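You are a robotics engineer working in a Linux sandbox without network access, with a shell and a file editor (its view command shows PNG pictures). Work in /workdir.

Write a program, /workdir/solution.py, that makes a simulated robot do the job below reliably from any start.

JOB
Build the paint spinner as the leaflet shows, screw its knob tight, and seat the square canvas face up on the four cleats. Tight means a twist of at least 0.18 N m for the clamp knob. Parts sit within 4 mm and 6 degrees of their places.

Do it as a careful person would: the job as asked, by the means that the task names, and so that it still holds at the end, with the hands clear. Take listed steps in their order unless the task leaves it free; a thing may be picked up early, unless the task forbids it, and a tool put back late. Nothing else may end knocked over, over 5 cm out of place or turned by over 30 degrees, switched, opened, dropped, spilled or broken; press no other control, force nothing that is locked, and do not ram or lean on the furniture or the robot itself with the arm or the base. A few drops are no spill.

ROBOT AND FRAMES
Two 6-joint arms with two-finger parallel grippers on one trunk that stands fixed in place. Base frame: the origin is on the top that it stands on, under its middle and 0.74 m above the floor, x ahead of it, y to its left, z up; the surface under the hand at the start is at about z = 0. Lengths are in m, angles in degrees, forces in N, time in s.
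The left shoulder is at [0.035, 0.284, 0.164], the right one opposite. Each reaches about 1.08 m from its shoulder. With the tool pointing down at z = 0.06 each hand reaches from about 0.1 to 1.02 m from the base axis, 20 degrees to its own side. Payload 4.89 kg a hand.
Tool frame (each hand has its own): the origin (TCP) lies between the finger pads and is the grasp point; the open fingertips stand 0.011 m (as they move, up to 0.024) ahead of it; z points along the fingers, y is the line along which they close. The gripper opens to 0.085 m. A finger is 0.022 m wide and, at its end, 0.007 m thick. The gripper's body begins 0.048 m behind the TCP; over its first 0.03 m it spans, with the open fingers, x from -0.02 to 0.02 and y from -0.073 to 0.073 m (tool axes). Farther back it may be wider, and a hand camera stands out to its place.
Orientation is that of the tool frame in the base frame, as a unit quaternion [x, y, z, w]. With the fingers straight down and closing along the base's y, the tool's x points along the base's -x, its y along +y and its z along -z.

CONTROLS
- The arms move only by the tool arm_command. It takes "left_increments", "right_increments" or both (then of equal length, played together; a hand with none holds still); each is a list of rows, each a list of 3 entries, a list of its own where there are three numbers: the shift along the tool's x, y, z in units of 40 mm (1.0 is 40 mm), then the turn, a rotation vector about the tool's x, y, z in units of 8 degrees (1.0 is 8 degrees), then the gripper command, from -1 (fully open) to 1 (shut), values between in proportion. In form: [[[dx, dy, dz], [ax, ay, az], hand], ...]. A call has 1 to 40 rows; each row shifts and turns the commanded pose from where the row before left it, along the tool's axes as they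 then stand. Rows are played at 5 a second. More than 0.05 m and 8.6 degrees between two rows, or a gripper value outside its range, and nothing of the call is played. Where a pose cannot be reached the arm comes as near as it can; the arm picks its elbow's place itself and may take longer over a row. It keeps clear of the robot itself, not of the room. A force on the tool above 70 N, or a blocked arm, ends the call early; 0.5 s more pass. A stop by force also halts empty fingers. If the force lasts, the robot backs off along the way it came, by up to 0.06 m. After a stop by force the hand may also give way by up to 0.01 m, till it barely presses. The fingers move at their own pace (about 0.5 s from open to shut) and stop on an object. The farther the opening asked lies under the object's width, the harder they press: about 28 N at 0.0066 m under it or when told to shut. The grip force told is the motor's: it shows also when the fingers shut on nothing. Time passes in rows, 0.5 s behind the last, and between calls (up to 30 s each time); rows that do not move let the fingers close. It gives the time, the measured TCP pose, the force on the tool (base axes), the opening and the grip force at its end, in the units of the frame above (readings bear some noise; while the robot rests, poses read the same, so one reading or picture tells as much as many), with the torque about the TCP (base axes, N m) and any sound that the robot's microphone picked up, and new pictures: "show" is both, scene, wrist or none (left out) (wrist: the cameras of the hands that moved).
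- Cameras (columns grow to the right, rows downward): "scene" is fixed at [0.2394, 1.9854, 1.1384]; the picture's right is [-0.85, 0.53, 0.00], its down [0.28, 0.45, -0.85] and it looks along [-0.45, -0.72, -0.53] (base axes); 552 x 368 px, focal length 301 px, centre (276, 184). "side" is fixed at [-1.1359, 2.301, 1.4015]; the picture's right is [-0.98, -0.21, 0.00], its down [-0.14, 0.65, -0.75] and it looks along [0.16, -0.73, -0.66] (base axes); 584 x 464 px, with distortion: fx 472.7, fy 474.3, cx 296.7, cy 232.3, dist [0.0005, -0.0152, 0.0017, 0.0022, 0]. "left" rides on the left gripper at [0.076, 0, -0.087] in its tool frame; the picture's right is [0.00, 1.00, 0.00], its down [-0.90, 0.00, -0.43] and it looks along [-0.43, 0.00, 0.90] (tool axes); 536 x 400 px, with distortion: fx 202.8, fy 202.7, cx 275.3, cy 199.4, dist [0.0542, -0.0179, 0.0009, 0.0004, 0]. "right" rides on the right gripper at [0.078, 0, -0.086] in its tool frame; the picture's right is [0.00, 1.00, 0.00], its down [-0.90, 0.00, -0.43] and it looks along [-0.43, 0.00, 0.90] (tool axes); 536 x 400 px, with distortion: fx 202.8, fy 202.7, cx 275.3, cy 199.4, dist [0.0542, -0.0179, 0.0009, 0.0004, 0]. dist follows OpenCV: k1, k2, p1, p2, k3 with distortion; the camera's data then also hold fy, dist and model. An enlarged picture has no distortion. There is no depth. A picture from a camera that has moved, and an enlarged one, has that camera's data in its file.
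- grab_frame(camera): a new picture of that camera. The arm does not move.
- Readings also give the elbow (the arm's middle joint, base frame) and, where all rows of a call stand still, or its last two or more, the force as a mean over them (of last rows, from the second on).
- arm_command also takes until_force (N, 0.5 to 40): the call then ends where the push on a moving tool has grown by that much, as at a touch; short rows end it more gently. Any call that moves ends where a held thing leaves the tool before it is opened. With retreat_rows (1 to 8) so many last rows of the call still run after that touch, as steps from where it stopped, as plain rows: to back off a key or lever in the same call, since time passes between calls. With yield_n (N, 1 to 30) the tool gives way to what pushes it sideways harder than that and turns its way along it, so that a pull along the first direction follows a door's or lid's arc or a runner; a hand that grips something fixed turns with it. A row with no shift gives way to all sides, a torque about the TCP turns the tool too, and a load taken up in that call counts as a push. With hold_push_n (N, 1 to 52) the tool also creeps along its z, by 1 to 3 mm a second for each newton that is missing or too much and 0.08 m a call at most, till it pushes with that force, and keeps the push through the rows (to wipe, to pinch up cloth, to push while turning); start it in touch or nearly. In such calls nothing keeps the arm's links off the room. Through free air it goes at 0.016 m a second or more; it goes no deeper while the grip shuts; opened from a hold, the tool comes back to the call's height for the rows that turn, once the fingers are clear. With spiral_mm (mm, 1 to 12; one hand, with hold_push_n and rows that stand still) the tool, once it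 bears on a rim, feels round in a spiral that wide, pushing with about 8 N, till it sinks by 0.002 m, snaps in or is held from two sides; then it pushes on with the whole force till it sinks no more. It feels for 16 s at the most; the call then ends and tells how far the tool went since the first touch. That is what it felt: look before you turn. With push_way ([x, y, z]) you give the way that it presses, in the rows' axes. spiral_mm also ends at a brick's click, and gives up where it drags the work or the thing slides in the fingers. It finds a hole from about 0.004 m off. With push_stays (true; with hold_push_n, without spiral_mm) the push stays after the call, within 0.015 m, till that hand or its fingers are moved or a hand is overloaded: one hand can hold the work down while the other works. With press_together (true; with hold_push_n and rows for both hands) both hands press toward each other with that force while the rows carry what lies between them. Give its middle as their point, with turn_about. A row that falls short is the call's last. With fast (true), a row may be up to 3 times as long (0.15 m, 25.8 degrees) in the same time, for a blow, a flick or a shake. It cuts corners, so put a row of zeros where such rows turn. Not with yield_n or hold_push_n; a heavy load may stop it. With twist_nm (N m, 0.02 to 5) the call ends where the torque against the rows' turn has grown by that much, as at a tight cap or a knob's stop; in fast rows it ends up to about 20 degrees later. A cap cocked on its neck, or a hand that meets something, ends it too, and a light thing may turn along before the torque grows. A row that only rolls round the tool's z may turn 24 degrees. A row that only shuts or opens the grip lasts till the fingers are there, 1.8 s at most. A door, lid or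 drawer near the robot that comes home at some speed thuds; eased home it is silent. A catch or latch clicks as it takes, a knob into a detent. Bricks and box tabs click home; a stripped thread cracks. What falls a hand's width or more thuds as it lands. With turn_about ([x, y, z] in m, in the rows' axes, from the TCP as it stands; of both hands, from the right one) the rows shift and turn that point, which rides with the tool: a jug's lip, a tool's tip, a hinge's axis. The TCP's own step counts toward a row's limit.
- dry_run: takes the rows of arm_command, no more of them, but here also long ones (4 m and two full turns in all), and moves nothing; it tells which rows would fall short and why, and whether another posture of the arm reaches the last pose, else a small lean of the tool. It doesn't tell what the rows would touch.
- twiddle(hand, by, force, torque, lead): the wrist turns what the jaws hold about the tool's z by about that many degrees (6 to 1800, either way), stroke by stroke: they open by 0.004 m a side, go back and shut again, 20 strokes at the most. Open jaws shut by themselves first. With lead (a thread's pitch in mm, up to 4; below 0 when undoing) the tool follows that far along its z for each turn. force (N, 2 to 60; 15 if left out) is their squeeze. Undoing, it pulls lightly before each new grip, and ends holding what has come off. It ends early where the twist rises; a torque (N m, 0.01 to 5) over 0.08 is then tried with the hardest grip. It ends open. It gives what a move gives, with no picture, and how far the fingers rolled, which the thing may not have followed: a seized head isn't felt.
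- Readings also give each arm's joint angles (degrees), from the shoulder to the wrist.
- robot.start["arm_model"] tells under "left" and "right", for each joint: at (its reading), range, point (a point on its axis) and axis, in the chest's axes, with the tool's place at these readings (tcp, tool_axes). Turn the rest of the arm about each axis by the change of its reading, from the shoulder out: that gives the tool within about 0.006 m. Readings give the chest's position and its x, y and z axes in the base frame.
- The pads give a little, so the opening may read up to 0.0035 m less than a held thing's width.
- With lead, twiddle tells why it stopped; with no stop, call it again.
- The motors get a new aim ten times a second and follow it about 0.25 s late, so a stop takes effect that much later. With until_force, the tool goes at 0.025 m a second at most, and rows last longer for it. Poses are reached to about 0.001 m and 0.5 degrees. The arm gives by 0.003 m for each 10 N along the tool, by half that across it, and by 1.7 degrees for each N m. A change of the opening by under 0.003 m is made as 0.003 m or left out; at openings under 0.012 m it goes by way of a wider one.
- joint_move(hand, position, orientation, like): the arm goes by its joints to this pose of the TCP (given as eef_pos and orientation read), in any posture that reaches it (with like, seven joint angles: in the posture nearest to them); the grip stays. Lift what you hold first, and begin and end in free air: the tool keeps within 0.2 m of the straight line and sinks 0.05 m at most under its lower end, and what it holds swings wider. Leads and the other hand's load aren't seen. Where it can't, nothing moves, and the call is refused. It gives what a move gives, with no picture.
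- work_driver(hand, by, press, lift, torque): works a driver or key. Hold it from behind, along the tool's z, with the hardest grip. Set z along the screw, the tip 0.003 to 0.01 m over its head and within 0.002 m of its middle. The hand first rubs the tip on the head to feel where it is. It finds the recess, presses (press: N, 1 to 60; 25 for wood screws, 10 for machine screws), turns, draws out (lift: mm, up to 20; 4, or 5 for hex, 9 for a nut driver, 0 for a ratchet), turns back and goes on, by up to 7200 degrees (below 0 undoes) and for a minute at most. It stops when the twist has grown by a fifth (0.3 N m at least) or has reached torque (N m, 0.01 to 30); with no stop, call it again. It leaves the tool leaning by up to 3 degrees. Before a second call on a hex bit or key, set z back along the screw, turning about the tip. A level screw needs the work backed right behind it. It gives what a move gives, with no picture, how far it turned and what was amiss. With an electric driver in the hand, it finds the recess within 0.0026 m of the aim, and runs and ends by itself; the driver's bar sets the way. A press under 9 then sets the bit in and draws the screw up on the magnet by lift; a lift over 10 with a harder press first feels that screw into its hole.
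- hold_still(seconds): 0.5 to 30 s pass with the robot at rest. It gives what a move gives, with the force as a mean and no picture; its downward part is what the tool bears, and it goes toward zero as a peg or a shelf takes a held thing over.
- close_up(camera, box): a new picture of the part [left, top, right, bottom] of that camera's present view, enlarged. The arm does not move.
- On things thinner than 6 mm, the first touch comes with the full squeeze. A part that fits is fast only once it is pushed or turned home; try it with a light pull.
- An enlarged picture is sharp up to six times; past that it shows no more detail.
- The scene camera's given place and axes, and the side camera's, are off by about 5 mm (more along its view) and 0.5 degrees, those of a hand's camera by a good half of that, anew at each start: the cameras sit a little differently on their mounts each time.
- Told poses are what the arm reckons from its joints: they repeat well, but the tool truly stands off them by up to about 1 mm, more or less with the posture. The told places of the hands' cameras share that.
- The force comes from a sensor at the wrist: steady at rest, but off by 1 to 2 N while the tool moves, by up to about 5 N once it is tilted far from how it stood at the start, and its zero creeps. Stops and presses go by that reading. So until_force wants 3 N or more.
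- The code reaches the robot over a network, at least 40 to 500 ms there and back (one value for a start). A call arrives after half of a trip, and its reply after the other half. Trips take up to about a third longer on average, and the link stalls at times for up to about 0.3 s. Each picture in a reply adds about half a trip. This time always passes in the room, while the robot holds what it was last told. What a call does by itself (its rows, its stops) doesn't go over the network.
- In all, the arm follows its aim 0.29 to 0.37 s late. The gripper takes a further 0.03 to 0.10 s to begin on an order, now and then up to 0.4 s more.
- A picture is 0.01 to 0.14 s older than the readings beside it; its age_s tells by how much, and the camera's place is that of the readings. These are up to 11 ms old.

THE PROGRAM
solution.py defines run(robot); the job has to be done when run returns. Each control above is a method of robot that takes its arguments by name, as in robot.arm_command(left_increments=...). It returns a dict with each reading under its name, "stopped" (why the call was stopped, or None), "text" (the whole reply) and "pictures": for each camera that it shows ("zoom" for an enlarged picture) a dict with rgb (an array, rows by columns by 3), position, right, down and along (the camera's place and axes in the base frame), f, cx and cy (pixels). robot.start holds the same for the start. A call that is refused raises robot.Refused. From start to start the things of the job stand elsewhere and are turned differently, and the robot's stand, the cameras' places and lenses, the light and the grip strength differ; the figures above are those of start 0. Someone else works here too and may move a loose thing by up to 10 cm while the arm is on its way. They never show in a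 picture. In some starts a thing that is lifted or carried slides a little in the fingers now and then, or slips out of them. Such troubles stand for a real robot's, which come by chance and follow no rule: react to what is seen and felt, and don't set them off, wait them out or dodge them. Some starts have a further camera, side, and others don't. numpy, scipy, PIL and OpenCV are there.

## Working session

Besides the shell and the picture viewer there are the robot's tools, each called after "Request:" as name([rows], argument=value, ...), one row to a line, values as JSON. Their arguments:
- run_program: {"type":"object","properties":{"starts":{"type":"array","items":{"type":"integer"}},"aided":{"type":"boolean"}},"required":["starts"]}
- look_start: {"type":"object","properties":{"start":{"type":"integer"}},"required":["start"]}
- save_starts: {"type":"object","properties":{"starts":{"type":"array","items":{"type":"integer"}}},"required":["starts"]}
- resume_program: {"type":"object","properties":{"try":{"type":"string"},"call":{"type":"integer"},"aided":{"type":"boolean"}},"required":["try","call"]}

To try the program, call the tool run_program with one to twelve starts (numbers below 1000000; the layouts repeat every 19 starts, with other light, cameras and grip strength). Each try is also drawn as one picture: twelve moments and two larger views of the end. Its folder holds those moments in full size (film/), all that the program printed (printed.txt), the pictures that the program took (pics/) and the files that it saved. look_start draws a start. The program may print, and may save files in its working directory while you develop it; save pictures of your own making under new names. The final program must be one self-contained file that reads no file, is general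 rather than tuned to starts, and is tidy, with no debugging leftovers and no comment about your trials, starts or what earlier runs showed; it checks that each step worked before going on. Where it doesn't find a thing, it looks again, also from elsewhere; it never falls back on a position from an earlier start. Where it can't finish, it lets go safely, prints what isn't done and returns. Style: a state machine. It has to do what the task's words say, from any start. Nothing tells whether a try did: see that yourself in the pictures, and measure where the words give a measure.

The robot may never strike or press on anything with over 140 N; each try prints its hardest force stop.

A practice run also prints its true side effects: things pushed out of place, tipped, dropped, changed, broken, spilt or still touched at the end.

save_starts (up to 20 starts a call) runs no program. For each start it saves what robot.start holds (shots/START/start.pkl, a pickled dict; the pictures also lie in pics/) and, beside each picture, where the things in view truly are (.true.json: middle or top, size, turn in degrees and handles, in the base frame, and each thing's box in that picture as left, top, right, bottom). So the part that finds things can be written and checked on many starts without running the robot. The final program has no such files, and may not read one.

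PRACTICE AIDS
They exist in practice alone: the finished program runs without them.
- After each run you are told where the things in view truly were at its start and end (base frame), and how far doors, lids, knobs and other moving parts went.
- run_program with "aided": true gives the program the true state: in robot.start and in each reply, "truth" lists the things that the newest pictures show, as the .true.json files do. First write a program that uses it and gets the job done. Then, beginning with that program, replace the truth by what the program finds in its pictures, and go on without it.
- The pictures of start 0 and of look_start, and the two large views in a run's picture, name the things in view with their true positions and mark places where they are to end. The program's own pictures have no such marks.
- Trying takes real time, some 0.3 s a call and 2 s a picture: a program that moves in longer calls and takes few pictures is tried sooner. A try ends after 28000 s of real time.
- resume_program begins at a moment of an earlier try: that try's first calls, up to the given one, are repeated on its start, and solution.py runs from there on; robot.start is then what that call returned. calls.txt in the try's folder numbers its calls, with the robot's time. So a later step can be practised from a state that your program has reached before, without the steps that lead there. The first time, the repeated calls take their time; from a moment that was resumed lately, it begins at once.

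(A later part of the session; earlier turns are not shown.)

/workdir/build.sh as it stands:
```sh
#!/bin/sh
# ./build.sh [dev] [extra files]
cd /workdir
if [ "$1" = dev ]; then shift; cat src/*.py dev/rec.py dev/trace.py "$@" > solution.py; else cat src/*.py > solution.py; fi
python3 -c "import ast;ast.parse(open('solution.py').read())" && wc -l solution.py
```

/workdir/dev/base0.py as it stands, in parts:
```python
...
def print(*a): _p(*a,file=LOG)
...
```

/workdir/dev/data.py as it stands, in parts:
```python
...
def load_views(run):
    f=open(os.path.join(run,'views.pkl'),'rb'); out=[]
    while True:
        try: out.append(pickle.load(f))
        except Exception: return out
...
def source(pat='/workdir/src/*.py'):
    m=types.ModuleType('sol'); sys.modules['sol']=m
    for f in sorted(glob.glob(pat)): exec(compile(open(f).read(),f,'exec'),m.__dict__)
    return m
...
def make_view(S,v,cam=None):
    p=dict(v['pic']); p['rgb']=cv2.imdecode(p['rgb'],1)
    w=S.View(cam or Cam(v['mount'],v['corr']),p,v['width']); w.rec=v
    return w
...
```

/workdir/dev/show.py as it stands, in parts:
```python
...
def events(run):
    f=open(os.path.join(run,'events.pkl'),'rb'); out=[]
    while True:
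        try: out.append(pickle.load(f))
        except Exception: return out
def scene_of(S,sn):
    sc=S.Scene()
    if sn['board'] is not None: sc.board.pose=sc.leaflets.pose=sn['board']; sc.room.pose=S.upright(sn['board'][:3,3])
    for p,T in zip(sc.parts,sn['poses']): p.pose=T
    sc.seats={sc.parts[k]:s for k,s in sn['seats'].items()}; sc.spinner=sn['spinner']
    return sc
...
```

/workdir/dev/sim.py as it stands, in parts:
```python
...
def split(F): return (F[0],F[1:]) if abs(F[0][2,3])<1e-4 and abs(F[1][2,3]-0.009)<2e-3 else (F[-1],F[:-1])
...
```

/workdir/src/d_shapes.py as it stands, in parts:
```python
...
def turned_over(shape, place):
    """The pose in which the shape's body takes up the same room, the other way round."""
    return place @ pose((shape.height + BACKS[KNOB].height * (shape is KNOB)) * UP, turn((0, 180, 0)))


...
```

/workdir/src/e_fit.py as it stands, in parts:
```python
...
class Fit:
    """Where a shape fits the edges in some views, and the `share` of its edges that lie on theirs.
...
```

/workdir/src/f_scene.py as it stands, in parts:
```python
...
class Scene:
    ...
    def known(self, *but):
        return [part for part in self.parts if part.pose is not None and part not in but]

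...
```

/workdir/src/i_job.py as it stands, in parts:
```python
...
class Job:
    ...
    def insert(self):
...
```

View /tmp/m.png

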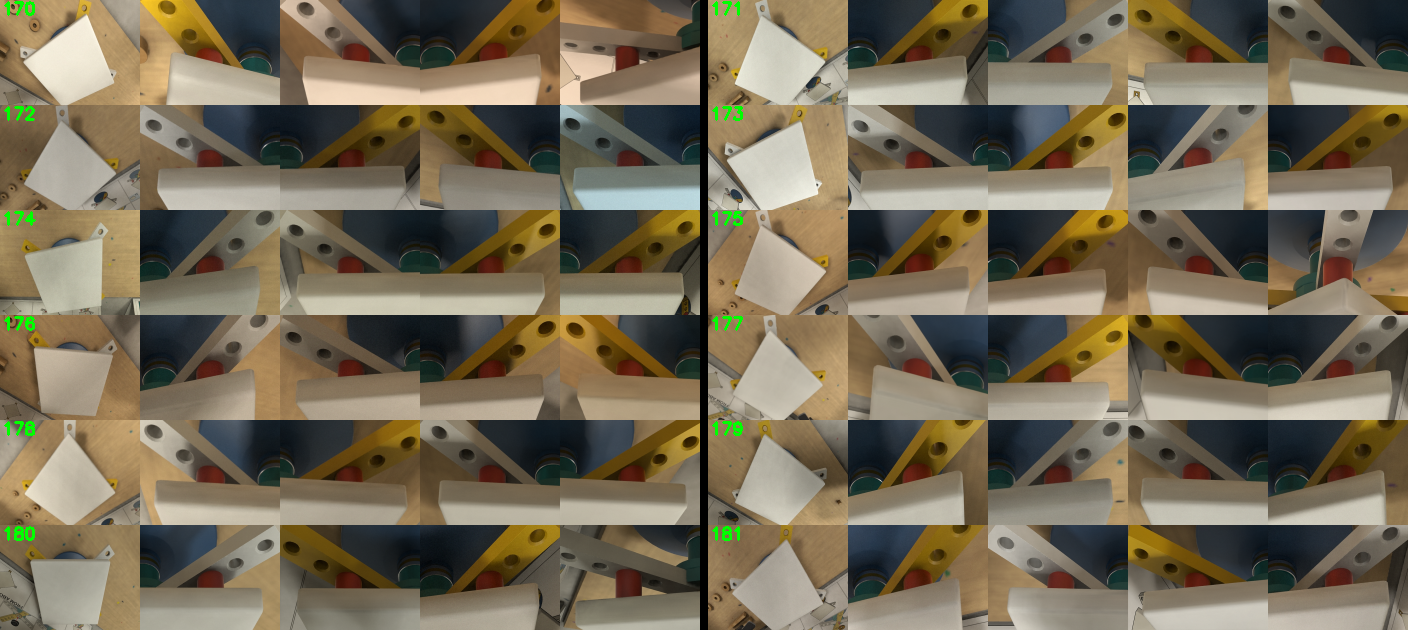

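Request:
run_program(starts=[182,183,184,185,186,187,188,189,190,191,192,193])

```text
start 182: the program ran to its end; ended at 933 s after 402 calls; force stops 0; side effects: none; picture: runs/110_start182/film.png
truly, at the start (base frame, m): spinner foot middle [0.302, -0.07, 0.037], turned -147.0 degrees; thrust bearing middle [0.13, -0.2, 0.011], turned -139.0 degrees; spinner hub middle [0.21, 0.264, 0.039], turned -56.0 degrees; lower arm middle [0.294, 0.302, 0.015], turned 96.0 degrees; upper arm middle [0.367, 0.173, 0.015], turned 96.0 degrees; brass washer middle [0.192, -0.252, 0.019], turned -90.0 degrees; canvas cleat middle [0.271, -0.195, 0.033], turned -74.0 degrees; canvas cleat middle [0.314, -0.319, 0.033], turned 25.0 degrees; canvas cleat middle [0.296, -0.472, 0.033], turned -93.0 degrees; canvas cleat middle [0.447, -0.367, 0.033], turned 141.0 degrees; square canvas middle [0.387, -0.321, 0.085], turned -90.0 degrees; clamp knob middle [0.193, -0.445, 0.017], turned 56.0 degrees; spinner leaflet middle [0.58, -0.085, 0.133], turned -90.0 degrees; spinner board middle [0.301, -0.072, 0.017], turned -90.0 degrees; mailer leaflet middle [0.574, 0.435, 0.133], turned -90.0 degrees
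truly, at the end (base frame, m): spinner foot middle [0.302, -0.07, 0.037], turned -147.0 degrees; thrust bearing middle [0.302, -0.069, 0.038], turned -98.0 degrees; spinner hub middle [0.302, -0.069, 0.073], turned -57.0 degrees; lower arm middle [0.302, -0.07, 0.081], turned 123.0 degrees; upper arm middle [0.301, -0.069, 0.081], turned -146.0 degrees; brass washer middle [0.302, -0.07, 0.089], turned -46.0 degrees; canvas cleat middle [0.244, -0.108, 0.1], turned -12.0 degrees; canvas cleat middle [0.359, -0.031, 0.1], turned -68.0 degrees; canvas cleat middle [0.34, -0.127, 0.1], turned 23.0 degrees; canvas cleat middle [0.263, -0.012, 0.1], turned -42.0 degrees; square canvas middle [0.301, -0.069, 0.122], turned -11.0 degrees; clamp knob middle [0.302, -0.069, 0.099], turned 170.0 degrees
APPROACH: the bearing is not where it was
The spinner is built, its knob is tight and the canvas is seated.

start 183: the program ran to its end; ended at 901 s after 375 calls; force stops 0; side effects: none; picture: runs/110_start183/film.png
truly, at the start (base frame, m): spinner foot middle [0.382, 0.072, 0.037], turned -180.0 degrees; spinner hub middle [0.244, 0.365, 0.039], turned -49.0 degrees; lower arm middle [0.332, 0.303, 0.015], turned -95.0 degrees; upper arm middle [0.436, 0.329, 0.015], turned -92.0 degrees; canvas cleat middle [0.35, -0.12, 0.033], turned -122.0 degrees; canvas cleat middle [0.388, -0.266, 0.033], turned 158.0 degrees; canvas cleat middle [0.321, -0.374, 0.033], turned -148.0 degrees; canvas cleat middle [0.374, -0.322, 0.033], turned -172.0 degrees; square canvas middle [0.431, -0.263, 0.085], turned -89.0 degrees; spinner leaflet middle [0.629, -0.037, 0.133], turned -89.0 degrees; mailer leaflet middle [0.624, 0.485, 0.133], turned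 -90.0 degrees; spinner board middle [0.344, -0.014, 0.017], turned -89.0 degrees
truly, at the end (base frame, m): spinner foot middle [0.382, 0.072, 0.037], turned -180.0 degrees; thrust bearing middle [0.382, 0.072, 0.038], turned -25.0 degrees; spinner hub middle [0.382, 0.073, 0.073], turned -45.0 degrees; lower arm middle [0.382, 0.072, 0.081], turned -45.0 degrees; upper arm middle [0.382, 0.072, 0.081], turned 46.0 degrees; canvas cleat middle [0.431, 0.023, 0.1], turned -137.0 degrees; canvas cleat middle [0.431, 0.122, 0.1], turned 113.0 degrees; square canvas middle [0.382, 0.073, 0.122], turned 180.0 degrees
APPROACH: the lower arm is not where it was
The spinner is built, its knob is tight and the canvas is seated.

start 184: the program ran to its end; ended at 827 s after 378 calls; force stops 0; side effects: none; picture: runs/110_start184/film.png
truly, at the start (base frame, m): spinner foot middle [0.37, 0.095, 0.037], turned 82.0 degrees; thrust bearing middle [0.248, 0.383, 0.014], turned -134.0 degrees; spinner hub middle [0.111, 0.154, 0.03], turned -112.0 degrees; lower arm middle [0.345, 0.33, 0.015], turned -90.0 degrees; upper arm middle [0.405, 0.33, 0.015], turned -90.0 degrees; brass washer middle [0.245, -0.115, 0.019], turned -90.0 degrees; canvas cleat middle [0.334, -0.032, 0.033], turned -96.0 degrees; canvas cleat middle [0.379, -0.225, 0.033], turned 96.0 degrees; canvas cleat middle [0.486, -0.275, 0.033], turned 173.0 degrees; canvas cleat middle [0.412, -0.309, 0.033], turned -94.0 degrees; square canvas middle [0.44, -0.185, 0.085], turned -90.0 degrees; clamp knob middle [0.092, -0.151, 0.008], turned 34.0 degrees; spinner leaflet middle [0.635, 0.05, 0.133], turned -89.0 degrees; mailer leaflet middle [0.624, 0.585, 0.133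], turned -90.0 degrees; spinner board middle [0.355, 0.065, 0.017], turned -90.0 degrees
truly, at the end (base frame, m): spinner foot middle [0.37, 0.095, 0.037], turned 82.0 degrees; thrust bearing middle [0.371, 0.095, 0.038], turned -96.0 degrees; spinner hub middle [0.37, 0.095, 0.073], turned -56.0 degrees; lower arm middle [0.37, 0.095, 0.081], turned -56.0 degrees; upper arm middle [0.37, 0.095, 0.081], turned 35.0 degrees; canvas cleat middle [0.313, 0.055, 0.1], turned 40.0 degrees; canvas cleat middle [0.427, 0.135, 0.1], turned -92.0 degrees; square canvas middle [0.369, 0.096, 0.122], turned -10.0 degrees
APPROACH: the lower arm lies otherwise than it seemed to
The spinner is built, its knob is tight and the canvas is seated.

start 185: the program ran to its end; ended at 961 s after 402 calls; force stops 0; side effects: none; picture: runs/110_start185/film.png
truly, at the start (base frame, m): spinner foot middle [0.331, -0.058, 0.037], turned 144.0 degrees; thrust bearing middle [0.295, 0.092, 0.014], turned 45.0 degrees; spinner hub middle [0.209, 0.27, 0.039], turned -144.0 degrees; lower arm middle [0.34, 0.265, 0.015], turned -81.0 degrees; upper arm middle [0.483, 0.248, 0.015], turned -94.0 degrees; brass washer middle [0.245, -0.215, 0.019], turned -90.0 degrees; canvas cleat middle [0.476, 0.074, 0.033], turned -109.0 degrees; canvas cleat middle [0.338, -0.421, 0.033], turned -128.0 degrees; canvas cleat middle [0.478, -0.295, 0.033], turned -16.0 degrees; canvas cleat middle [0.369, -0.336, 0.033], turned 174.0 degrees; square canvas middle [0.44, -0.285, 0.085], turned -90.0 degrees; clamp knob middle [0.177, -0.317, 0.01], turned 43.0 degrees; spinner leaflet middle [0.634, -0.029, 0.133], turned -90.0 degrees; mailer leaflet middle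 [0.624, 0.485, 0.133], turned -90.0 degrees; spinner board middle [0.355, -0.035, 0.017], turned -90.0 degrees
truly, at the end (base frame, m): spinner foot middle [0.331, -0.058, 0.037], turned 144.0 degrees; thrust bearing middle [0.332, -0.058, 0.038], turned 133.0 degrees; spinner hub middle [0.332, -0.058, 0.073], turned -177.0 degrees; lower arm middle [0.331, -0.058, 0.081], turned 3.0 degrees; upper arm middle [0.331, -0.057, 0.081], turned -86.0 degrees; canvas cleat middle [0.263, -0.062, 0.1], turned -25.0 degrees; canvas cleat middle [0.337, -0.127, 0.1], turned -90.0 degrees; canvas cleat middle [0.327, 0.011, 0.1], turned -12.0 degrees; square canvas middle [0.333, -0.058, 0.122], turned -131.0 degrees
GRASP: the fingers did not close on the upper arm as they should
APPROACH: the upper arm is not where it was
APPROACH: there is no free way to the spinner for both hands
APPROACH: the canvas lies otherwise than it seemed to
The spinner is built, its knob is tight and the canvas is seated.

start 186: the program ran to its end; ended at 1210 s after 478 calls; force stops 0; side effects: none; picture: runs/110_start186/film.png
truly, at the start (base frame, m): spinner foot middle [0.303, 0.042, 0.037], turned -73.0 degrees; spinner hub middle [0.228, 0.419, 0.039], turned -85.0 degrees; lower arm middle [0.295, 0.33, 0.015], turned -90.0 degrees; upper arm middle [0.337, 0.319, 0.015], turned -88.0 degrees; canvas cleat middle [0.436, 0.026, 0.033], turned 60.0 degrees; canvas cleat middle [0.343, -0.291, 0.033], turned 179.0 degrees; canvas cleat middle [0.329, -0.208, 0.033], turned -169.0 degrees; square canvas middle [0.39, -0.185, 0.085], turned -90.0 degrees; mailer leaflet middle [0.574, 0.585, 0.133], turned -90.0 degrees; spinner leaflet middle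 [0.58, 0.065, 0.133], turned -90.0 degrees; spinner board middle [0.305, 0.065, 0.017], turned -90.0 degrees
truly, at the end (base frame, m): spinner foot middle [0.303, 0.042, 0.037], turned -73.0 degrees; thrust bearing middle [0.303, 0.042, 0.038], turned 91.0 degrees; spinner hub middle [0.303, 0.042, 0.073], turned -53.0 degrees; lower arm middle [0.303, 0.042, 0.081], turned -53.0 degrees; upper arm middle [0.303, 0.042, 0.081], turned 39.0 degrees; canvas cleat middle [0.26, 0.097, 0.1], turned -41.0 degrees; canvas cleat middle [0.248, -0.001, 0.1], turned 180.0 degrees; square canvas middle [0.302, 0.042, 0.122], turned 174.0 degrees
CARRY: the hub slipped out of the fingers
APPROACH: the hub is not where it was
APPROACH: the hub lies otherwise than it seemed to
CARRY: the lower arm slipped out of the fingers
CARRY: the upper arm slipped out of the fingers
The spinner is built, its knob is tight and the canvas is seated.

start 187: the program ran to its end; ended at 879 s after 379 calls; force stops 0; side effects: none; picture: runs/110_start187/film.png
truly, at the start (base frame, m): spinner foot middle [0.325, -0.009, 0.037], turned 101.0 degrees; spinner hub middle [0.213, 0.374, 0.039], turned -114.0 degrees; lower arm middle [0.345, 0.28, 0.015], turned -90.0 degrees; upper arm middle [0.439, 0.299, 0.015], turned -63.0 degrees; canvas cleat middle [0.402, -0.204, 0.033], turned 96.0 degrees; canvas cleat middle [0.481, -0.295, 0.033], turned 21.0 degrees; canvas cleat middle [0.388, -0.308, 0.033], turned -63.0 degrees; canvas cleat middle [0.335, -0.372, 0.033], turned 39.0 degrees; square canvas middle [0.44, -0.235, 0.085], turned -90.0 degrees; spinner leaflet middle [0.637, 0.017, 0.133], turned -90.0 degrees; spinner board middle [0.355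, 0.015, 0.017], turned -90.0 degrees; mailer leaflet middle [0.623, 0.535, 0.133], turned -90.0 degrees
truly, at the end (base frame, m): spinner foot middle [0.325, -0.009, 0.037], turned 101.0 degrees; thrust bearing middle [0.325, -0.01, 0.038], turned -144.0 degrees; spinner hub middle [0.325, -0.009, 0.073], turned -178.0 degrees; lower arm middle [0.325, -0.009, 0.081], turned 2.0 degrees; upper arm middle [0.325, -0.009, 0.081], turned -87.0 degrees; canvas cleat middle [0.256, -0.012, 0.1], turned -7.0 degrees; canvas cleat middle [0.328, -0.079, 0.1], turned 24.0 degrees; canvas cleat middle [0.394, -0.006, 0.1], turned -158.0 degrees; square canvas middle [0.325, -0.009, 0.122], turned -132.0 degrees
The spinner is built, its knob is tight and the canvas is seated.

start 188: the program ran to its end; ended at 1637 s after 781 calls; force stops 0; side effects: none; picture: runs/110_start188/film.png
truly, at the start (base frame, m): spinner foot middle [0.438, -0.061, 0.037], turned -91.0 degrees; spinner hub middle [0.15, 0.237, 0.027], turned -125.0 degrees; lower arm middle [0.345, 0.23, 0.015], turned -90.0 degrees; upper arm middle [0.448, 0.257, 0.015], turned -99.0 degrees; canvas cleat middle [0.378, 0.075, 0.033], turned -31.0 degrees; canvas cleat middle [0.368, -0.477, 0.012], turned -162.0 degrees; canvas cleat middle [0.492, -0.357, 0.033], turned -172.0 degrees; canvas cleat middle [0.497, -0.267, 0.033], turned 95.0 degrees; square canvas middle [0.44, -0.285, 0.085], turned -90.0 degrees; clamp knob middle [0.298, -0.032, 0.017], turned -155.0 degrees; spinner leaflet middle [0.637, -0.071, 0.133], turned -91.0 degrees; mailer leaflet middle [0.624, 0.485, 0.133], turned -90.0 degrees; spinner board middle [0.355, -0.035, 0.017], turned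 -90.0 degrees
truly, at the end (base frame, m): spinner foot middle [0.438, -0.061, 0.037], turned -91.0 degrees; spinner hub middle [0.438, -0.061, 0.073], turned -131.0 degrees; lower arm middle [0.438, -0.062, 0.081], turned -40.0 degrees; upper arm middle [0.438, -0.062, 0.081], turned 49.0 degrees; canvas cleat middle [0.385, -0.017, 0.1], turned -17.0 degrees; canvas cleat middle [0.392, -0.115, 0.1], turned -68.0 degrees; canvas cleat middle [0.492, -0.107, 0.1], turned 0.0 degrees; square canvas middle [0.44, -0.285, 0.085], turned -90.0 degrees; clamp knob middle [0.438, -0.061, 0.099], turned 38.0 degrees
APPROACH: the hub lies otherwise than it seemed to
APPROACH: the cleat is not where it was
PLAN: there is no way to take hold of the cleat
PLAN: there is no way to take hold of the cleat
PLAN: there is no way to take hold of the cleat
PLAN: there is no way to take hold of the cleat
PLAN: there is no way to take hold of the cleat
PLAN: there is no way to take hold of the cleat
PLAN: there is no way to take hold of the cleat
PLAN: there is no way to take hold of the cleat
PLAN: there is no way to take hold of the cleat
PLAN: there is no way to take hold of the cleat
PLAN: there is no way to take hold of the cleat
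PLAN: there is no way to take hold of the cleat
PLAN: there is no way to take hold of the cleat
Not done: put in a cleat; seat the canvas

start 189: the program ran to its end; ended at 1212 s after 572 calls; force stops 0; side effects: none; picture: runs/110_start189/film.png
truly, at the start (base frame, m): spinner foot middle [0.321, -0.091, 0.037], turned 13.0 degrees; thrust bearing middle [0.135, 0.046, 0.005], turned 169.0 degrees; spinner hub middle [0.26, 0.135, 0.039], turned -27.0 degrees; lower arm middle [0.32, 0.297, 0.015], turned -126.0 degrees; upper arm middle [0.449, 0.286, 0.015], turned 101.0 degrees; brass washer middle [0.245, -0.215, 0.019], turned -90.0 degrees; canvas cleat middle [0.482, -0.088, 0.033], turned -36.0 degrees; canvas cleat middle [0.432, -0.394, 0.033], turned -89.0 degrees; canvas cleat middle [0.485, -0.349, 0.033], turned 27.0 degrees; canvas cleat middle [0.385, -0.421, 0.033], turned -61.0 degrees; square canvas middle [0.44, -0.285, 0.085], turned -90.0 degrees; clamp knob middle [0.098, -0.104, 0.008], turned -114.0 degrees; spinner leaflet middle [0.63, -0.035, 0.133], turned -90.0 degrees; mailer leaflet middle [0.624, 0.485, 0.133], turned -90.0 degrees; spinner board middle [0.355, -0.035, 0.017], turned -90.0 degrees
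truly, at the end (base frame, m): spinner foot middle [0.321, -0.091, 0.037], turned 13.0 degrees; spinner hub middle [0.321, -0.09, 0.073], turned -53.0 degrees; lower arm middle [0.322, -0.09, 0.081], turned -52.0 degrees; upper arm middle [0.322, -0.09, 0.087], turned 38.0 degrees; brass washer middle [0.321, -0.09, 0.095], turned -36.0 degrees; canvas cleat middle [0.482, -0.088, 0.033], turned -36.0 degrees; canvas cleat middle [0.432, -0.394, 0.033], turned -89.0 degrees; canvas cleat middle [0.485, -0.349, 0.033], turned 27.0 degrees; canvas cleat middle [0.385, -0.421, 0.033], turned -61.0 degrees; square canvas middle [0.44, -0.285, 0.085], turned -90.0 degrees; clamp knob middle [0.321, -0.09, 0.105], turned -15.0 degrees
APPROACH: the lower arm is not where it was
CARRY: the lower arm slipped out of the fingers
CARRY: the upper arm slipped out of the fingers
CARRY: the upper arm slipped out of the fingers
TIGHTEN: the knob is not screwed down tight
TIGHTEN: the knob is not screwed down tight
TIGHTEN: the knob is not screwed down tight
TIGHTEN: the knob is not screwed down tight
TIGHTEN: the knob is not screwed down tight
TIGHTEN: the knob is not screwed down tight
TIGHTEN: the knob is not screwed down tight
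TIGHTEN: the knob is not screwed down tight
TIGHTEN: the knob is not screwed down tight
TIGHTEN: the knob is not screwed down tight
TIGHTEN: the knob is not screwed down tight
TIGHTEN: the knob is not screwed down tight
TIGHTEN: the knob is not screwed down tight
Not done: screw the knob tight; put in a cleat; put in a cleat; put in a cleat; put in a cleat; seat the canvas

start 190: the program ran to its end; ended at 1000 s after 411 calls; force stops 0; side effects: none; picture: runs/110_start190/film.png
truly, at the start (base frame, m): spinner foot middle [0.404, -0.049, 0.037], turned 136.0 degrees; spinner hub middle [0.239, 0.3, 0.039], turned 38.0 degrees; lower arm middle [0.484, 0.207, 0.015], turned -96.0 degrees; upper arm middle [0.405, 0.23, 0.015], turned -90.0 degrees; brass washer middle [0.245, -0.215, 0.019], turned -90.0 degrees; canvas cleat middle [0.491, -0.198, 0.033], turned 113.0 degrees; canvas cleat middle [0.387, -0.306, 0.033], turned -112.0 degrees; square canvas middle [0.44, -0.285, 0.085], turned -90.0 degrees; clamp knob middle [0.076, -0.092, 0.008], turned 112.0 degrees; spinner leaflet middle [0.63, -0.035, 0.133], turned -90.0 degrees; mailer leaflet middle [0.624, 0.485, 0.133], turned -90.0 degrees; spinner board middle [0.355, -0.035, 0.017], turned -90.0 degrees
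truly, at the end (base frame, m): spinner foot middle [0.404, -0.049, 0.037], turned 136.0 degrees; thrust bearing middle [0.404, -0.05, 0.038], turned 28.0 degrees; spinner hub middle [0.404, -0.049, 0.073], turned 62.0 degrees; lower arm middle [0.404, -0.049, 0.081], turned -27.0 degrees; upper arm middle [0.404, -0.05, 0.081], turned -117.0 degrees; canvas cleat middle [0.341, -0.017, 0.1], turned -168.0 degrees; canvas cleat middle [0.466, -0.081, 0.1], turned -126.0 degrees; square canvas middle [0.404, -0.049, 0.122], turned 18.0 degrees
SET_ASIDE: the cleat slipped out of the fingers
The spinner is built, its knob is tight and the canvas is seated.

start 191: the program ran to its end; ended at 1274 s after 501 calls; force stops 0; side effects: none; picture: runs/110_start191/film.png
truly, at the start (base frame, m): spinner foot middle [0.379, -0.049, 0.037], turned 92.0 degrees; spinner hub middle [0.207, -0.002, 0.039], turned -85.0 degrees; lower arm middle [0.344, 0.205, 0.015], turned 91.0 degrees; upper arm middle [0.429, 0.235, 0.015], turned -105.0 degrees; canvas cleat middle [0.401, -0.191, 0.033], turned 167.0 degrees; canvas cleat middle [0.457, -0.387, 0.033], turned 89.0 degrees; canvas cleat middle [0.403, -0.261, 0.033], turned 82.0 degrees; square canvas middle [0.44, -0.285, 0.085], turned -90.0 degrees; spinner leaflet middle [0.633, -0.065, 0.133], turned -90.0 degrees; spinner board middle [0.355, -0.035, 0.017], turned -90.0 degrees
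truly, at the end (base frame, m): spinner foot middle [0.379, -0.049, 0.037], turned 92.0 degrees; thrust bearing middle [0.379, -0.049, 0.038], turned 73.0 degrees; spinner hub middle [0.379, -0.049, 0.073], turned 55.0 degrees; lower arm middle [0.378, -0.049, 0.081], turned 145.0 degrees; upper arm middle [0.379, -0.049, 0.081], turned -124.0 degrees; canvas cleat middle [0.436, -0.088, 0.1], turned -121.0 degrees; canvas cleat middle [0.417, 0.008, 0.1], turned 117.0 degrees; canvas cleat middle [0.34, -0.106, 0.1], turned 42.0 degrees; square canvas middle [0.379, -0.05, 0.122], turned 10.0 degrees
CARRY: the cleat slipped out of the fingers
CARRY: the cleat slipped out of the fingers
The spinner is built, its knob is tight and the canvas is seated.

start 192: the program ran to its end; ended at 986 s after 411 calls; force stops 0; side effects: none; picture: runs/110_start192/film.png
truly, at the start (base frame, m): spinner foot middle [0.37, 0.057, 0.037], turned 77.0 degrees; thrust bearing middle [0.301, 0.206, 0.014], turned -159.0 degrees; spinner hub middle [0.2, 0.135, 0.039], turned -60.0 degrees; lower arm middle [0.321, 0.392, 0.015], turned -89.0 degrees; upper arm middle [0.417, 0.415, 0.015], turned -72.0 degrees; canvas cleat middle [0.5, -0.167, 0.033], turned 87.0 degrees; canvas cleat middle [0.424, -0.307, 0.033], turned -85.0 degrees; canvas cleat middle [0.399, -0.229, 0.033], turned 13.0 degrees; square canvas middle [0.44, -0.185, 0.085], turned -90.0 degrees; clamp knob middle [0.178, -0.237, 0.01], turned 49.0 degrees; spinner leaflet middle [0.63, 0.065, 0.133], turned -90.0 degrees; mailer leaflet middle [0.624, 0.585, 0.133], turned -90.0 degrees; spinner board middle [0.355, 0.065, 0.017], turned -90.0 degrees
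truly, at the end (base frame, m): spinner foot middle [0.37, 0.057, 0.037], turned 77.0 degrees; thrust bearing middle [0.37, 0.057, 0.038], turned -178.0 degrees; spinner hub middle [0.371, 0.057, 0.073], turned -51.0 degrees; lower arm middle [0.37, 0.057, 0.081], turned -51.0 degrees; upper arm middle [0.37, 0.057, 0.081], turned 40.0 degrees; canvas cleat middle [0.414, 0.003, 0.1], turned -113.0 degrees; canvas cleat middle [0.424, 0.101, 0.1], turned -37.0 degrees; square canvas middle [0.372, 0.057, 0.122], turned 174.0 degrees; clamp knob middle [0.371, 0.057, 0.099], turned 125.0 degrees
APPROACH: the cleat is not where it was
APPROACH: the cleat lies otherwise than it seemed to
APPROACH: the cleat lies otherwise than it seemed to
The spinner is built, its knob is tight and the canvas is seated.

start 193: the program ran to its end; ended at 930 s after 371 calls; force stops 0; side effects: none; picture: runs/110_start193/film.png
truly, at the start (base frame, m): spinner foot middle [0.358, 0.081, 0.037], turned 131.0 degrees; spinner hub middle [0.172, 0.28, 0.039], turned 143.0 degrees; lower arm middle [0.275, 0.314, 0.015], turned -85.0 degrees; upper arm middle [0.419, 0.318, 0.015], turned 93.0 degrees; canvas cleat middle [0.41, -0.118, 0.033], turned -117.0 degrees; canvas cleat middle [0.329, -0.259, 0.033], turned 117.0 degrees; canvas cleat middle [0.434, -0.222, 0.033], turned 54.0 degrees; square canvas middle [0.39, -0.235, 0.085], turned -90.0 degrees; spinner leaflet middle [0.585, -0.007, 0.133], turned -91.0 degrees; mailer leaflet middle [0.574, 0.535, 0.133], turned -90.0 degrees; spinner board middle [0.305, 0.015, 0.017], turned -90.0 degrees
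truly, at the end (base frame, m): spinner foot middle [0.358, 0.081, 0.037], turned 131.0 degrees; thrust bearing middle [0.358, 0.081, 0.038], turned -118.0 degrees; spinner hub middle [0.358, 0.082, 0.073], turned 144.0 degrees; lower arm middle [0.358, 0.081, 0.081], turned -36.0 degrees; upper arm middle [0.358, 0.081, 0.081], turned -125.0 degrees; canvas cleat middle [0.397, 0.139, 0.1], turned -90.0 degrees; canvas cleat middle [0.301, 0.121, 0.1], turned -43.0 degrees; square canvas middle [0.358, 0.083, 0.122], turned -170.0 degrees
The spinner is built, its knob is tight and the canvas is seated.
```

```bash
cd /workdir; grep -v "feel \|#[0-9]* arm_com.*until" runs/110_start189/log.txt | cut -c1-230 | sed -n '/lower arm/,$p' | grep -n "" | sed -n 22,112p
```

```text
22:INSERT hub #77 t157 cpu22
23:    locate v28 sh 0.62  foot [322.1 -90.3  37.1] t0 y115 
24:    gauge v29 sh 0.77  hub [319.9 -90.1 143.3] t0 y25 d [ 0.   0.3 -0.1] r [0.2 0.1 0. ] w 57.9
25:CHECK hub #84 t167 cpu22
26:    locate v30 sh 0.83  foot [320.4 -90.1  37.1] t0 y115 
27:    is_seated v31 sh 0.76 True hub [320.8 -90.2  73.3] t0 y115 
28:PLAN lower arm #86 t167 cpu22
29:    plan right  cost 0.7+0.1 lean 0/0 w 22 [ 60.  51.  62. 113.  90.   5.] [ 39.   2. 127. 129.  90. -76.]
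30:APPROACH lower arm #86 t167 cpu22
31:    inspect v33 sh 0.71 False lower arm [280.5 252.5  15. ] t0 y65 
32:TROUBLE approach the lower arm is not where it was
33:RECOVER lower arm #92 t177 cpu23
34:PLAN lower arm #92 t177 cpu23
35:    plan right  cost 0.6+0.1 lean 0/0 w 22 [ 61.  44.  75. 119.  90.  -4.] [ 39.   2. 127. 129.  90. -76.]
36:APPROACH lower arm #92 t177 cpu23
37:    inspect v34 sh 0.66 True lower arm [280.5 252.5  15.2] t1 y65 
38:GRASP lower arm #95 t180 cpu23
39:CARRY lower arm #100 t190 cpu23
40:    gauge v35 sh 0.74  lower arm [280.  252.3  57.1] t0 y65 d [ 0.1  0.3 -1.5] r [-0.1  0.4  0.2] w 21.9
41:  #102 arm_com right {} [0.3352, 0.1409, 0.1479] F [0.0, -0.1, -0.8] w 0.0 stopped in row 6 (right hand): the held thing left the tool; the commanded pose is now the measured one 
42:TROUBLE carry the lower arm slipped out of the fingers
43:RECOVER lower arm #102 t192 cpu23
44:  #103 hold_st right {'seconds': 1.0} [0.3352, 0.1409, 0.148] F [0.3, 0.2, -0.8] w 0.0  
45:AUDIT lower arm #103 t193 cpu23
46:    locate v36 sh 0.76  hub [320.1 -90.4  72.8] t0 y115 
47:    is_seated v37 sh 0.14 False lower arm None 
48:SURVEY lower arm #107 t204 cpu24
49:     [('lower arm', ([319, 160, 15], 0)), ('upper arm', ([447, 286, 15], 0)), ('washer', ([245, -214, 19], 0)), ('knob', ([99, -104, 8], 0)), ('cleat', ([486, -348, 33], 0)), ('cleat', ([482, -88, 33], 0)), ('cleat', ([385, -420, 
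50:PLAN lower arm #127 t234 cpu32
51:    plan left  cost 0.1+0.1 lean 0/0 w 22 [ 30.   4. 138. 142.  90. -69.] [ 51.  24.  99. 122.  90. -14.]
52:APPROACH lower arm #127 t234 cpu32
53:    inspect v46 sh 0.69 True lower arm [319.  160.4  15.2] t1 y80 
54:GRASP lower arm #130 t247 cpu32
55:CARRY lower arm #135 t256 cpu32
56:    gauge v47 sh 0.79  lower arm [318.1 161.5  56. ] t0 y80 d [ 0.5 -0.9 -0.5] r [0.1 0.1 0.2] w 21.9
57:INSERT lower arm #137 t260 cpu32
58:    locate v48 sh 0.80  hub [320.1 -89.7  72.8] t0 y115 
59:    gauge v49 sh 0.70  lower arm [320.  -89.5 150.7] t0 y115 d [ 0.3  0.4 -0.1] r [-0.   0.2  0. ] w 21.9
60:CHECK lower arm #149 t277 cpu33
61:    locate v50 sh 0.78  hub [319.8 -89.9  72.8] t0 y115 
62:    is_seated v51 sh 0.76 True lower arm [319.3 -90.2  83.6] t0 y115 
63:PLAN upper arm #151 t277 cpu33
64:    plan left  cost 0.1+0.1 lean 0/0 w 22 [  6.   9. 132. 142.  90. -73.] [ 45.  19. 106. 125.  90.  70.]
65:APPROACH upper arm #151 t277 cpu33
66:    inspect v52 sh 0.72 True upper arm [447.  286.5  15.1] t0 y101 
67:GRASP upper arm #154 t283 cpu33
68:CARRY upper arm #160 t294 cpu33
69:    gauge v53 sh 0.76  upper arm [446.7 286.4  55.4] t0 y101 d [ 0.  -0.4  0.2] r [-0.  -0.2  0. ] w 21.9
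70:  #162 arm_com left {} [0.4531, 0.2284, 0.1528] F [0.2, 0.3, -0.1] w 0.0 stopped in row 5 (left hand): the held thing left the tool; the commanded pose is now the measured one 
71:TROUBLE carry the upper arm slipped out of the fingers
72:RECOVER upper arm #162 t296 cpu34
73:  #163 hold_st right {'seconds': 1.0} [0.4197, -0.38, 0.3594] F [0.4, 0.6, -0.6] w 0.0852  
74:AUDIT upper arm #163 t298 cpu34
75:    locate v54 sh 0.64  hub [318.7 -90.1  72.8] t0 y115 
76:    is_seated v55 sh 0.07 False upper arm None 
77:SURVEY upper arm #166 t301 cpu34
78:     [('upper arm', ([443, 278, 15], 0)), ('washer', ([245, -214, 19], 0)), ('knob', ([99, -104, 8], 0)), ('cleat', ([486, -348, 33], 0)), ('cleat', ([482, -88, 33], 0)), ('cleat', ([386, -420, 33], 0)), ('cleat', ([433, -393, 33]
79:PLAN upper arm #186 t330 cpu39
80:    plan left  cost 0.2+0.2 lean 0/0 w 22 [  7.  10. 132. 141.  90. 116.] [  45.   19.  106.  125.   90. -109.]
81:APPROACH upper arm #186 t330 cpu39
82:    inspect v64 sh 0.69 True upper arm [442.5 278.9  15. ] t0 y109 
83:GRASP upper arm #189 t341 cpu40
84:CARRY upper arm #193 t349 cpu40
85:    gauge v65 sh 0.78  upper arm [443.1 278.5  55.8] t0 y109 d [ 0.3 -0.3 -0.4] r [ 0.  -0.4  0. ] w 21.9
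86:  #195 arm_com left {} [0.3258, 0.1039, 0.2767] F [0.6, 0.4, 1.0] w 0.0 stopped in row 27 (left hand): the held thing left the tool; the commanded pose is now the measured one ['heard: thud']
87:TROUBLE carry the upper arm slipped out of the fingers
88:RECOVER upper arm #195 t356 cpu40
89:  #196 hold_st right {'seconds': 1.0} [0.4206, -0.3797, 0.3587] F [0.0, 0.7, -0.7] w 0.0852  
90:AUDIT upper arm #196 t357 cpu40
91:    locate v66 sh 0.70  hub [319.5 -90.2  72.8] t0 y115 
92:    is_seated v67 sh 0.08 False upper arm None 
93:SURVEY upper arm #199 t359 cpu40
94:     [('upper arm', ([358, 113, 15], 0)), ('washer', ([245, -214, 19], 0)), ('knob', ([98, -104, 8], 0)), ('cleat', ([485, -348, 33], 0)), ('cleat', ([432, -393, 33], 0)), ('cleat', ([483, -88, 33], 0)), ('cleat', ([385, -420, 33]
95:PLAN upper arm #219 t388 cpu47
96:    plan left  cost 0.0+0.1 lean 0/0 w 22 [ 29.  14. 126. 140.  90. -11.] [ 45.  19. 106. 125.  90.  70.]
97:APPROACH upper arm #219 t388 cpu47
98:    inspect v76 sh 0.66 True upper arm [354.5 114.3  15.1] t0 y141 
99:GRASP upper arm #222 t399 cpu47
100:CARRY upper arm #226 t407 cpu47
101:    gauge v77 sh 0.59  upper arm [353.9 113.9  55.7] t0 y140 d [ 0.3 -0.7 -0.2] r [-0.   0.1  0.3] w 21.9
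102:INSERT upper arm #228 t412 cpu48
103:    locate v78 sh 0.60  hub [319.8 -89.6  72.8] t0 y115 
104:    gauge v79 sh 0.60  upper arm [319.7 -90.2 152. ] t0 y-155 d [-0.7  0.1 -0.4] r [-0.  -0.2  0.1] w 21.9
105:CHECK upper arm #237 t424 cpu48
106:    locate v80 sh 0.63  hub [320.9 -89.3  72.8] t0 y116 
107:    is_seated v81 sh 0.65 True upper arm [321.5 -90.   84.3] t1 y-155 
108:PLAN washer #239 t424 cpu48
109:    plan left  cost 0.8+0.0 lean 0/0 w 31 [ 62.  34.  94. 127.  90.   2.] [ 49.  18. 106. 123.  90. -29.]
110:APPROACH washer #239 t424 cpu49
111:    inspect v82 sh 0.78 True washer [ 244.5 -214.    19. ] t0 y-0 
112:GRASP washer #243 t434 cpu49
```

```bash
cd /workdir; grep -v "feel \|#[0-9]* arm_com.*until" runs/110_start188/log.txt | cut -c1-250 | grep -n -A12 "TROUBLE approach the cleat" | head -30; grep -A1 "^SURVEY" runs/110_start188/log.txt | cut -c1-420 | head -8
```

```text
130:TROUBLE approach the cleat is not where it was
131-RECOVER cleat #268 t701 cpu41
132-PLAN cleat #268 t701 cpu41
133-    plan right  cost 2.6+3.4 lean 30/50 w 27 [-54.   2. 140. 116.  73.  31.] [ 51.  13. 126. 137. 140.  93.]
134-APPROACH cleat #268 t701 cpu42
135-    inspect v76 sh 0.73 True cleat [ 369.3 -477.3   11. ] t78 y-90 
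136-GRASP cleat #271 t709 cpu42
137-CARRY cleat #276 t721 cpu42
138-    gauge v77 sh 0.79  cleat [ 369.7 -476.6   60.7] t82 y-89 d [0.4 0.4 0.4] r [ 0.4  3.9 -0.5] w 26.4
139-INSERT cleat #278 t729 cpu43
140-    locate v78 sh 0.67  hub [439.3 -61.6  72.7] t0 y139 
141-    gauge v79 sh 0.67  cleat [ 393.7 -114.4  132. ] t2 y-41 d [ 1.7 -0.1  1.2] r [-0.4 -2.   0.5] w 26.4
142-    hole v80 sh 0.81 [ 393.3 -114.1   78.5] moved [-1.  -0.1] out [-0.65 -0.76]
SURVEY bearing #47 t85 cpu4
     [('bearing', ([262, 79, 14], 0)), ('hub', ([151, 237, 27], 60)), ('lower arm', ([345, 232, 15], 0)), ('upper arm', ([449, 259, 15], 0)), ('washer', ([246, -215, 19], 0)), ('knob', ([299, -32, 17], 0)), ('cleat', ([378, 76, 33], 0)), ('cleat', ([498, -267, 33], 0)), ('cleat', ([493, -356, 33], 0)), ('cleat', ([370, -477, 11], 80)), ('canvas', ([441, -285, 85], 90))]
--
SURVEY cleat #298 t759 cpu47
     [('cleat', ([475, -273, 20], 80)), ('canvas', ([441, -285, 86], 90))]
--
SURVEY cleat #319 t802 cpu52
     [('cleat', ([475, -273, 20], 79)), ('canvas', ([441, -285, 85], 90))]
```

```bash
cd /workdir; export OMP_NUM_THREADS=1 OPENBLAS_NUM_THREADS=1; ./build.sh; grep -n "inspect v7[45]" runs/110_start188/log.txt; python3 dev/show.py 110_189:64,65,76,77,79,81 110_188:74,75,88 3x480
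```

```text
2716 solution.py
178:    inspect v75 sh 0.59 False cleat [ 474.9 -273.    20.1] t81 y-79 
```

View /tmp/m.png

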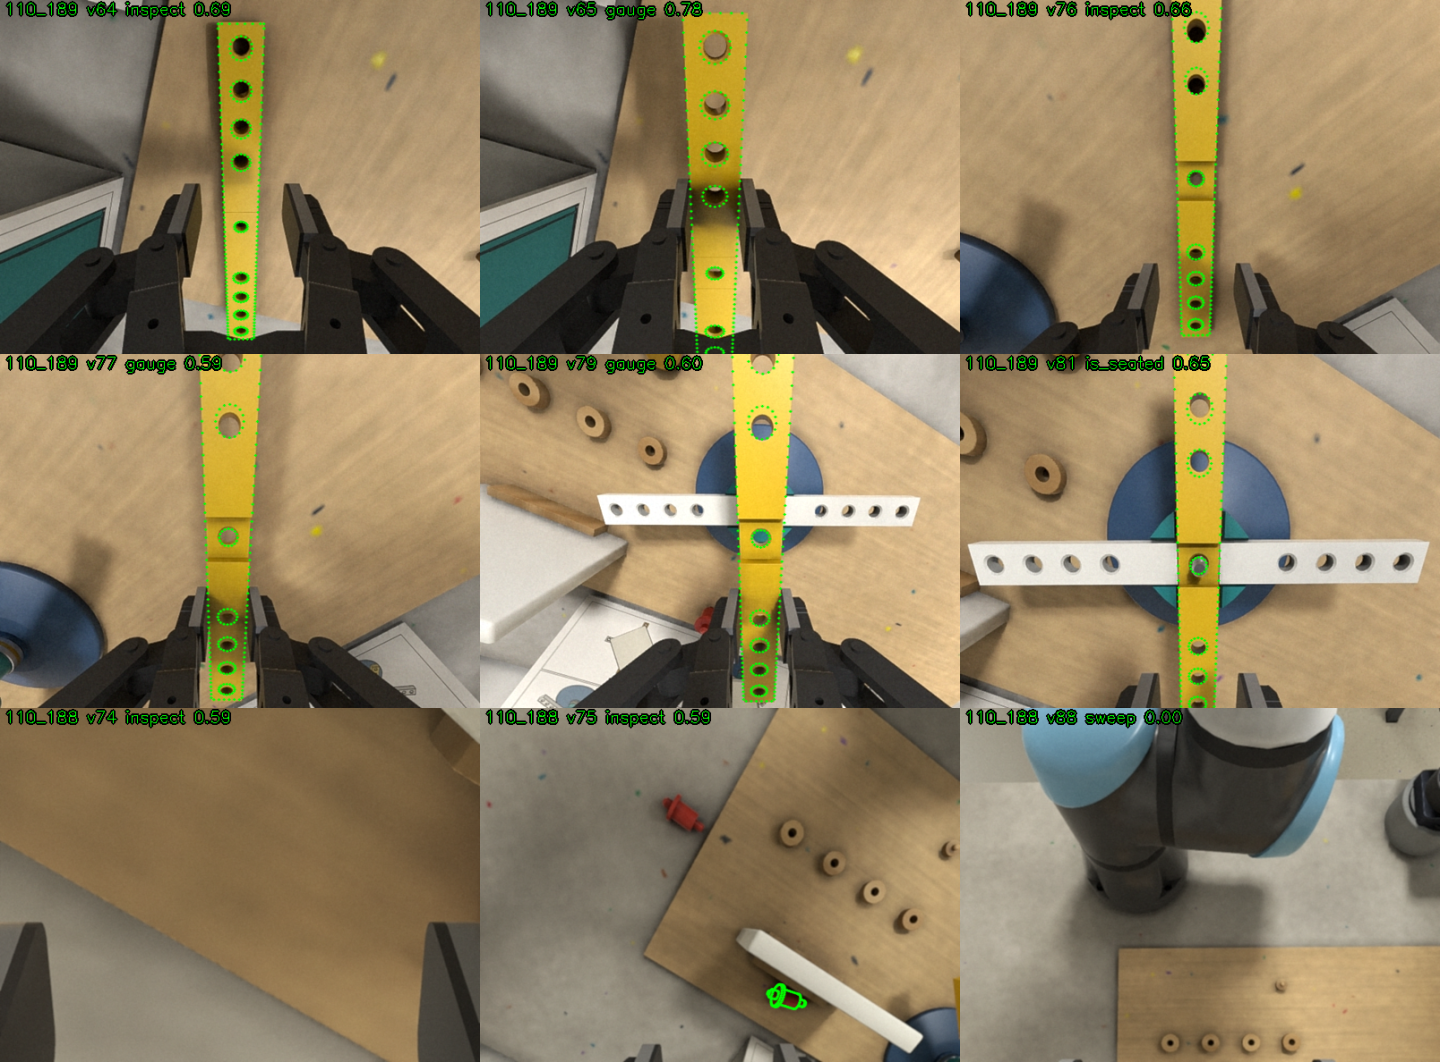

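```bash
cd /workdir; export OMP_NUM_THREADS=1 OPENBLAS_NUM_THREADS=1
cat > dev/t_flip.py <<'E'
import sys; sys.path.insert(0,'/workdir/dev')
from show import *
S=source(); out=[]
for d in sum((sorted(glob.glob('/workdir/runs/%s_start*'%r)) for r in sys.argv[1:]),[]):
    E=[e for e in events(d) if e['kind'] in('inspect','gauge') and e['part'] in(3,4) and e['result'] is not False and e['result']!='EXC']; R=load_views(d)
    for e in E:
        sc=scene_of(S,e['after']); p=sc.parts[e['part']]; v=make_view(S,R[e['v0']]); scr=sc.known(p)
        a,b=(S.Fit([v],p.shape,T,(.002,.002,.0002,.4,.4,1),scr).share for T in(p.pose,S.turned_over(p.shape,p.pose)))
        out.append((round(a-b,3),p.name,e['kind'],d.split('/')[-1],e['v0'],round(a,2),round(b,2)))
for n in('lower arm','upper arm'):
    for k in('inspect','gauge'):
        o=sorted(x for x in out if x[1:3]==(n,k)); print(n,k,len(o),np.percentile([x[0] for x in o],[5,50,95]),[x[:1]+x[3:] for x in o[:4]])
E
python3 dev/t_flip.py 109 105 > /tmp/a.txt & python3 dev/t_flip.py 110 100; wait; cat /tmp/a.txt
```

```text
lower arm inspect 28 [-0.282  -0.1845 -0.1433] [(-0.29, '110_start184', 33, 0.58, 0.87), (-0.289, '100_start126', 34, 0.57, 0.86), (-0.269, '100_start135', 34, 0.66, 0.93), (-0.265, '110_start182', 42, 0.61, 0.87)]
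lower arm gauge 50 [-0.1282 -0.0375  0.0397] [(-0.136, '110_start188', 36, 0.65, 0.79), (-0.134, '100_start126', 37, 0.57, 0.71), (-0.134, '110_start193', 35, 0.69, 0.83), (-0.121, '110_start191', 35, 0.68, 0.8)]
upper arm inspect 28 [-0.2006 -0.1305 -0.0587] [(-0.25, '110_start189', 76, 0.66, 0.91), (-0.208, '110_start189', 64, 0.67, 0.87), (-0.187, '100_start129', 38, 0.62, 0.81), (-0.166, '110_start192', 38, 0.66, 0.83)]
upper arm gauge 51 [-0.1135 -0.027   0.044 ] [(-0.279, '110_start189', 77, 0.59, 0.87), (-0.276, '110_start189', 79, 0.6, 0.87), (-0.121, '110_start186', 80, 0.68, 0.8), (-0.106, '110_start192', 39, 0.65, 0.75)]
lower arm inspect 27 [-0.2777 -0.212  -0.1638] [(-0.282, '109_start174', 32, 0.59, 0.88), (-0.278, '105_start147', 44, 0.62, 0.9), (-0.277, '109_start170', 44, 0.59, 0.87), (-0.272, '105_start158', 32, 0.55, 0.82)]
lower arm gauge 49 [-0.1388 -0.055   0.0246] [(-0.167, '109_start177', 35, 0.54, 0.7), (-0.162, '109_start175', 47, 0.68, 0.84), (-0.14, '109_start171', 35, 0.64, 0.78), (-0.137, '109_start172', 35, 0.6, 0.74)]
upper arm inspect 25 [-0.1742 -0.117  -0.0754] [(-0.184, '105_start161', 48, 0.62, 0.81), (-0.177, '109_start172', 38, 0.65, 0.83), (-0.163, '105_start162', 39, 0.65, 0.82), (-0.158, '109_start170', 50, 0.68, 0.84)]
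upper arm gauge 49 [-0.1146 -0.036   0.0438] [(-0.124, '105_start143', 40, 0.68, 0.8), (-0.123, '105_start139', 44, 0.61, 0.73), (-0.117, '105_start162', 40, 0.66, 0.77), (-0.111, '105_start162', 42, 0.62, 0.73)]
```

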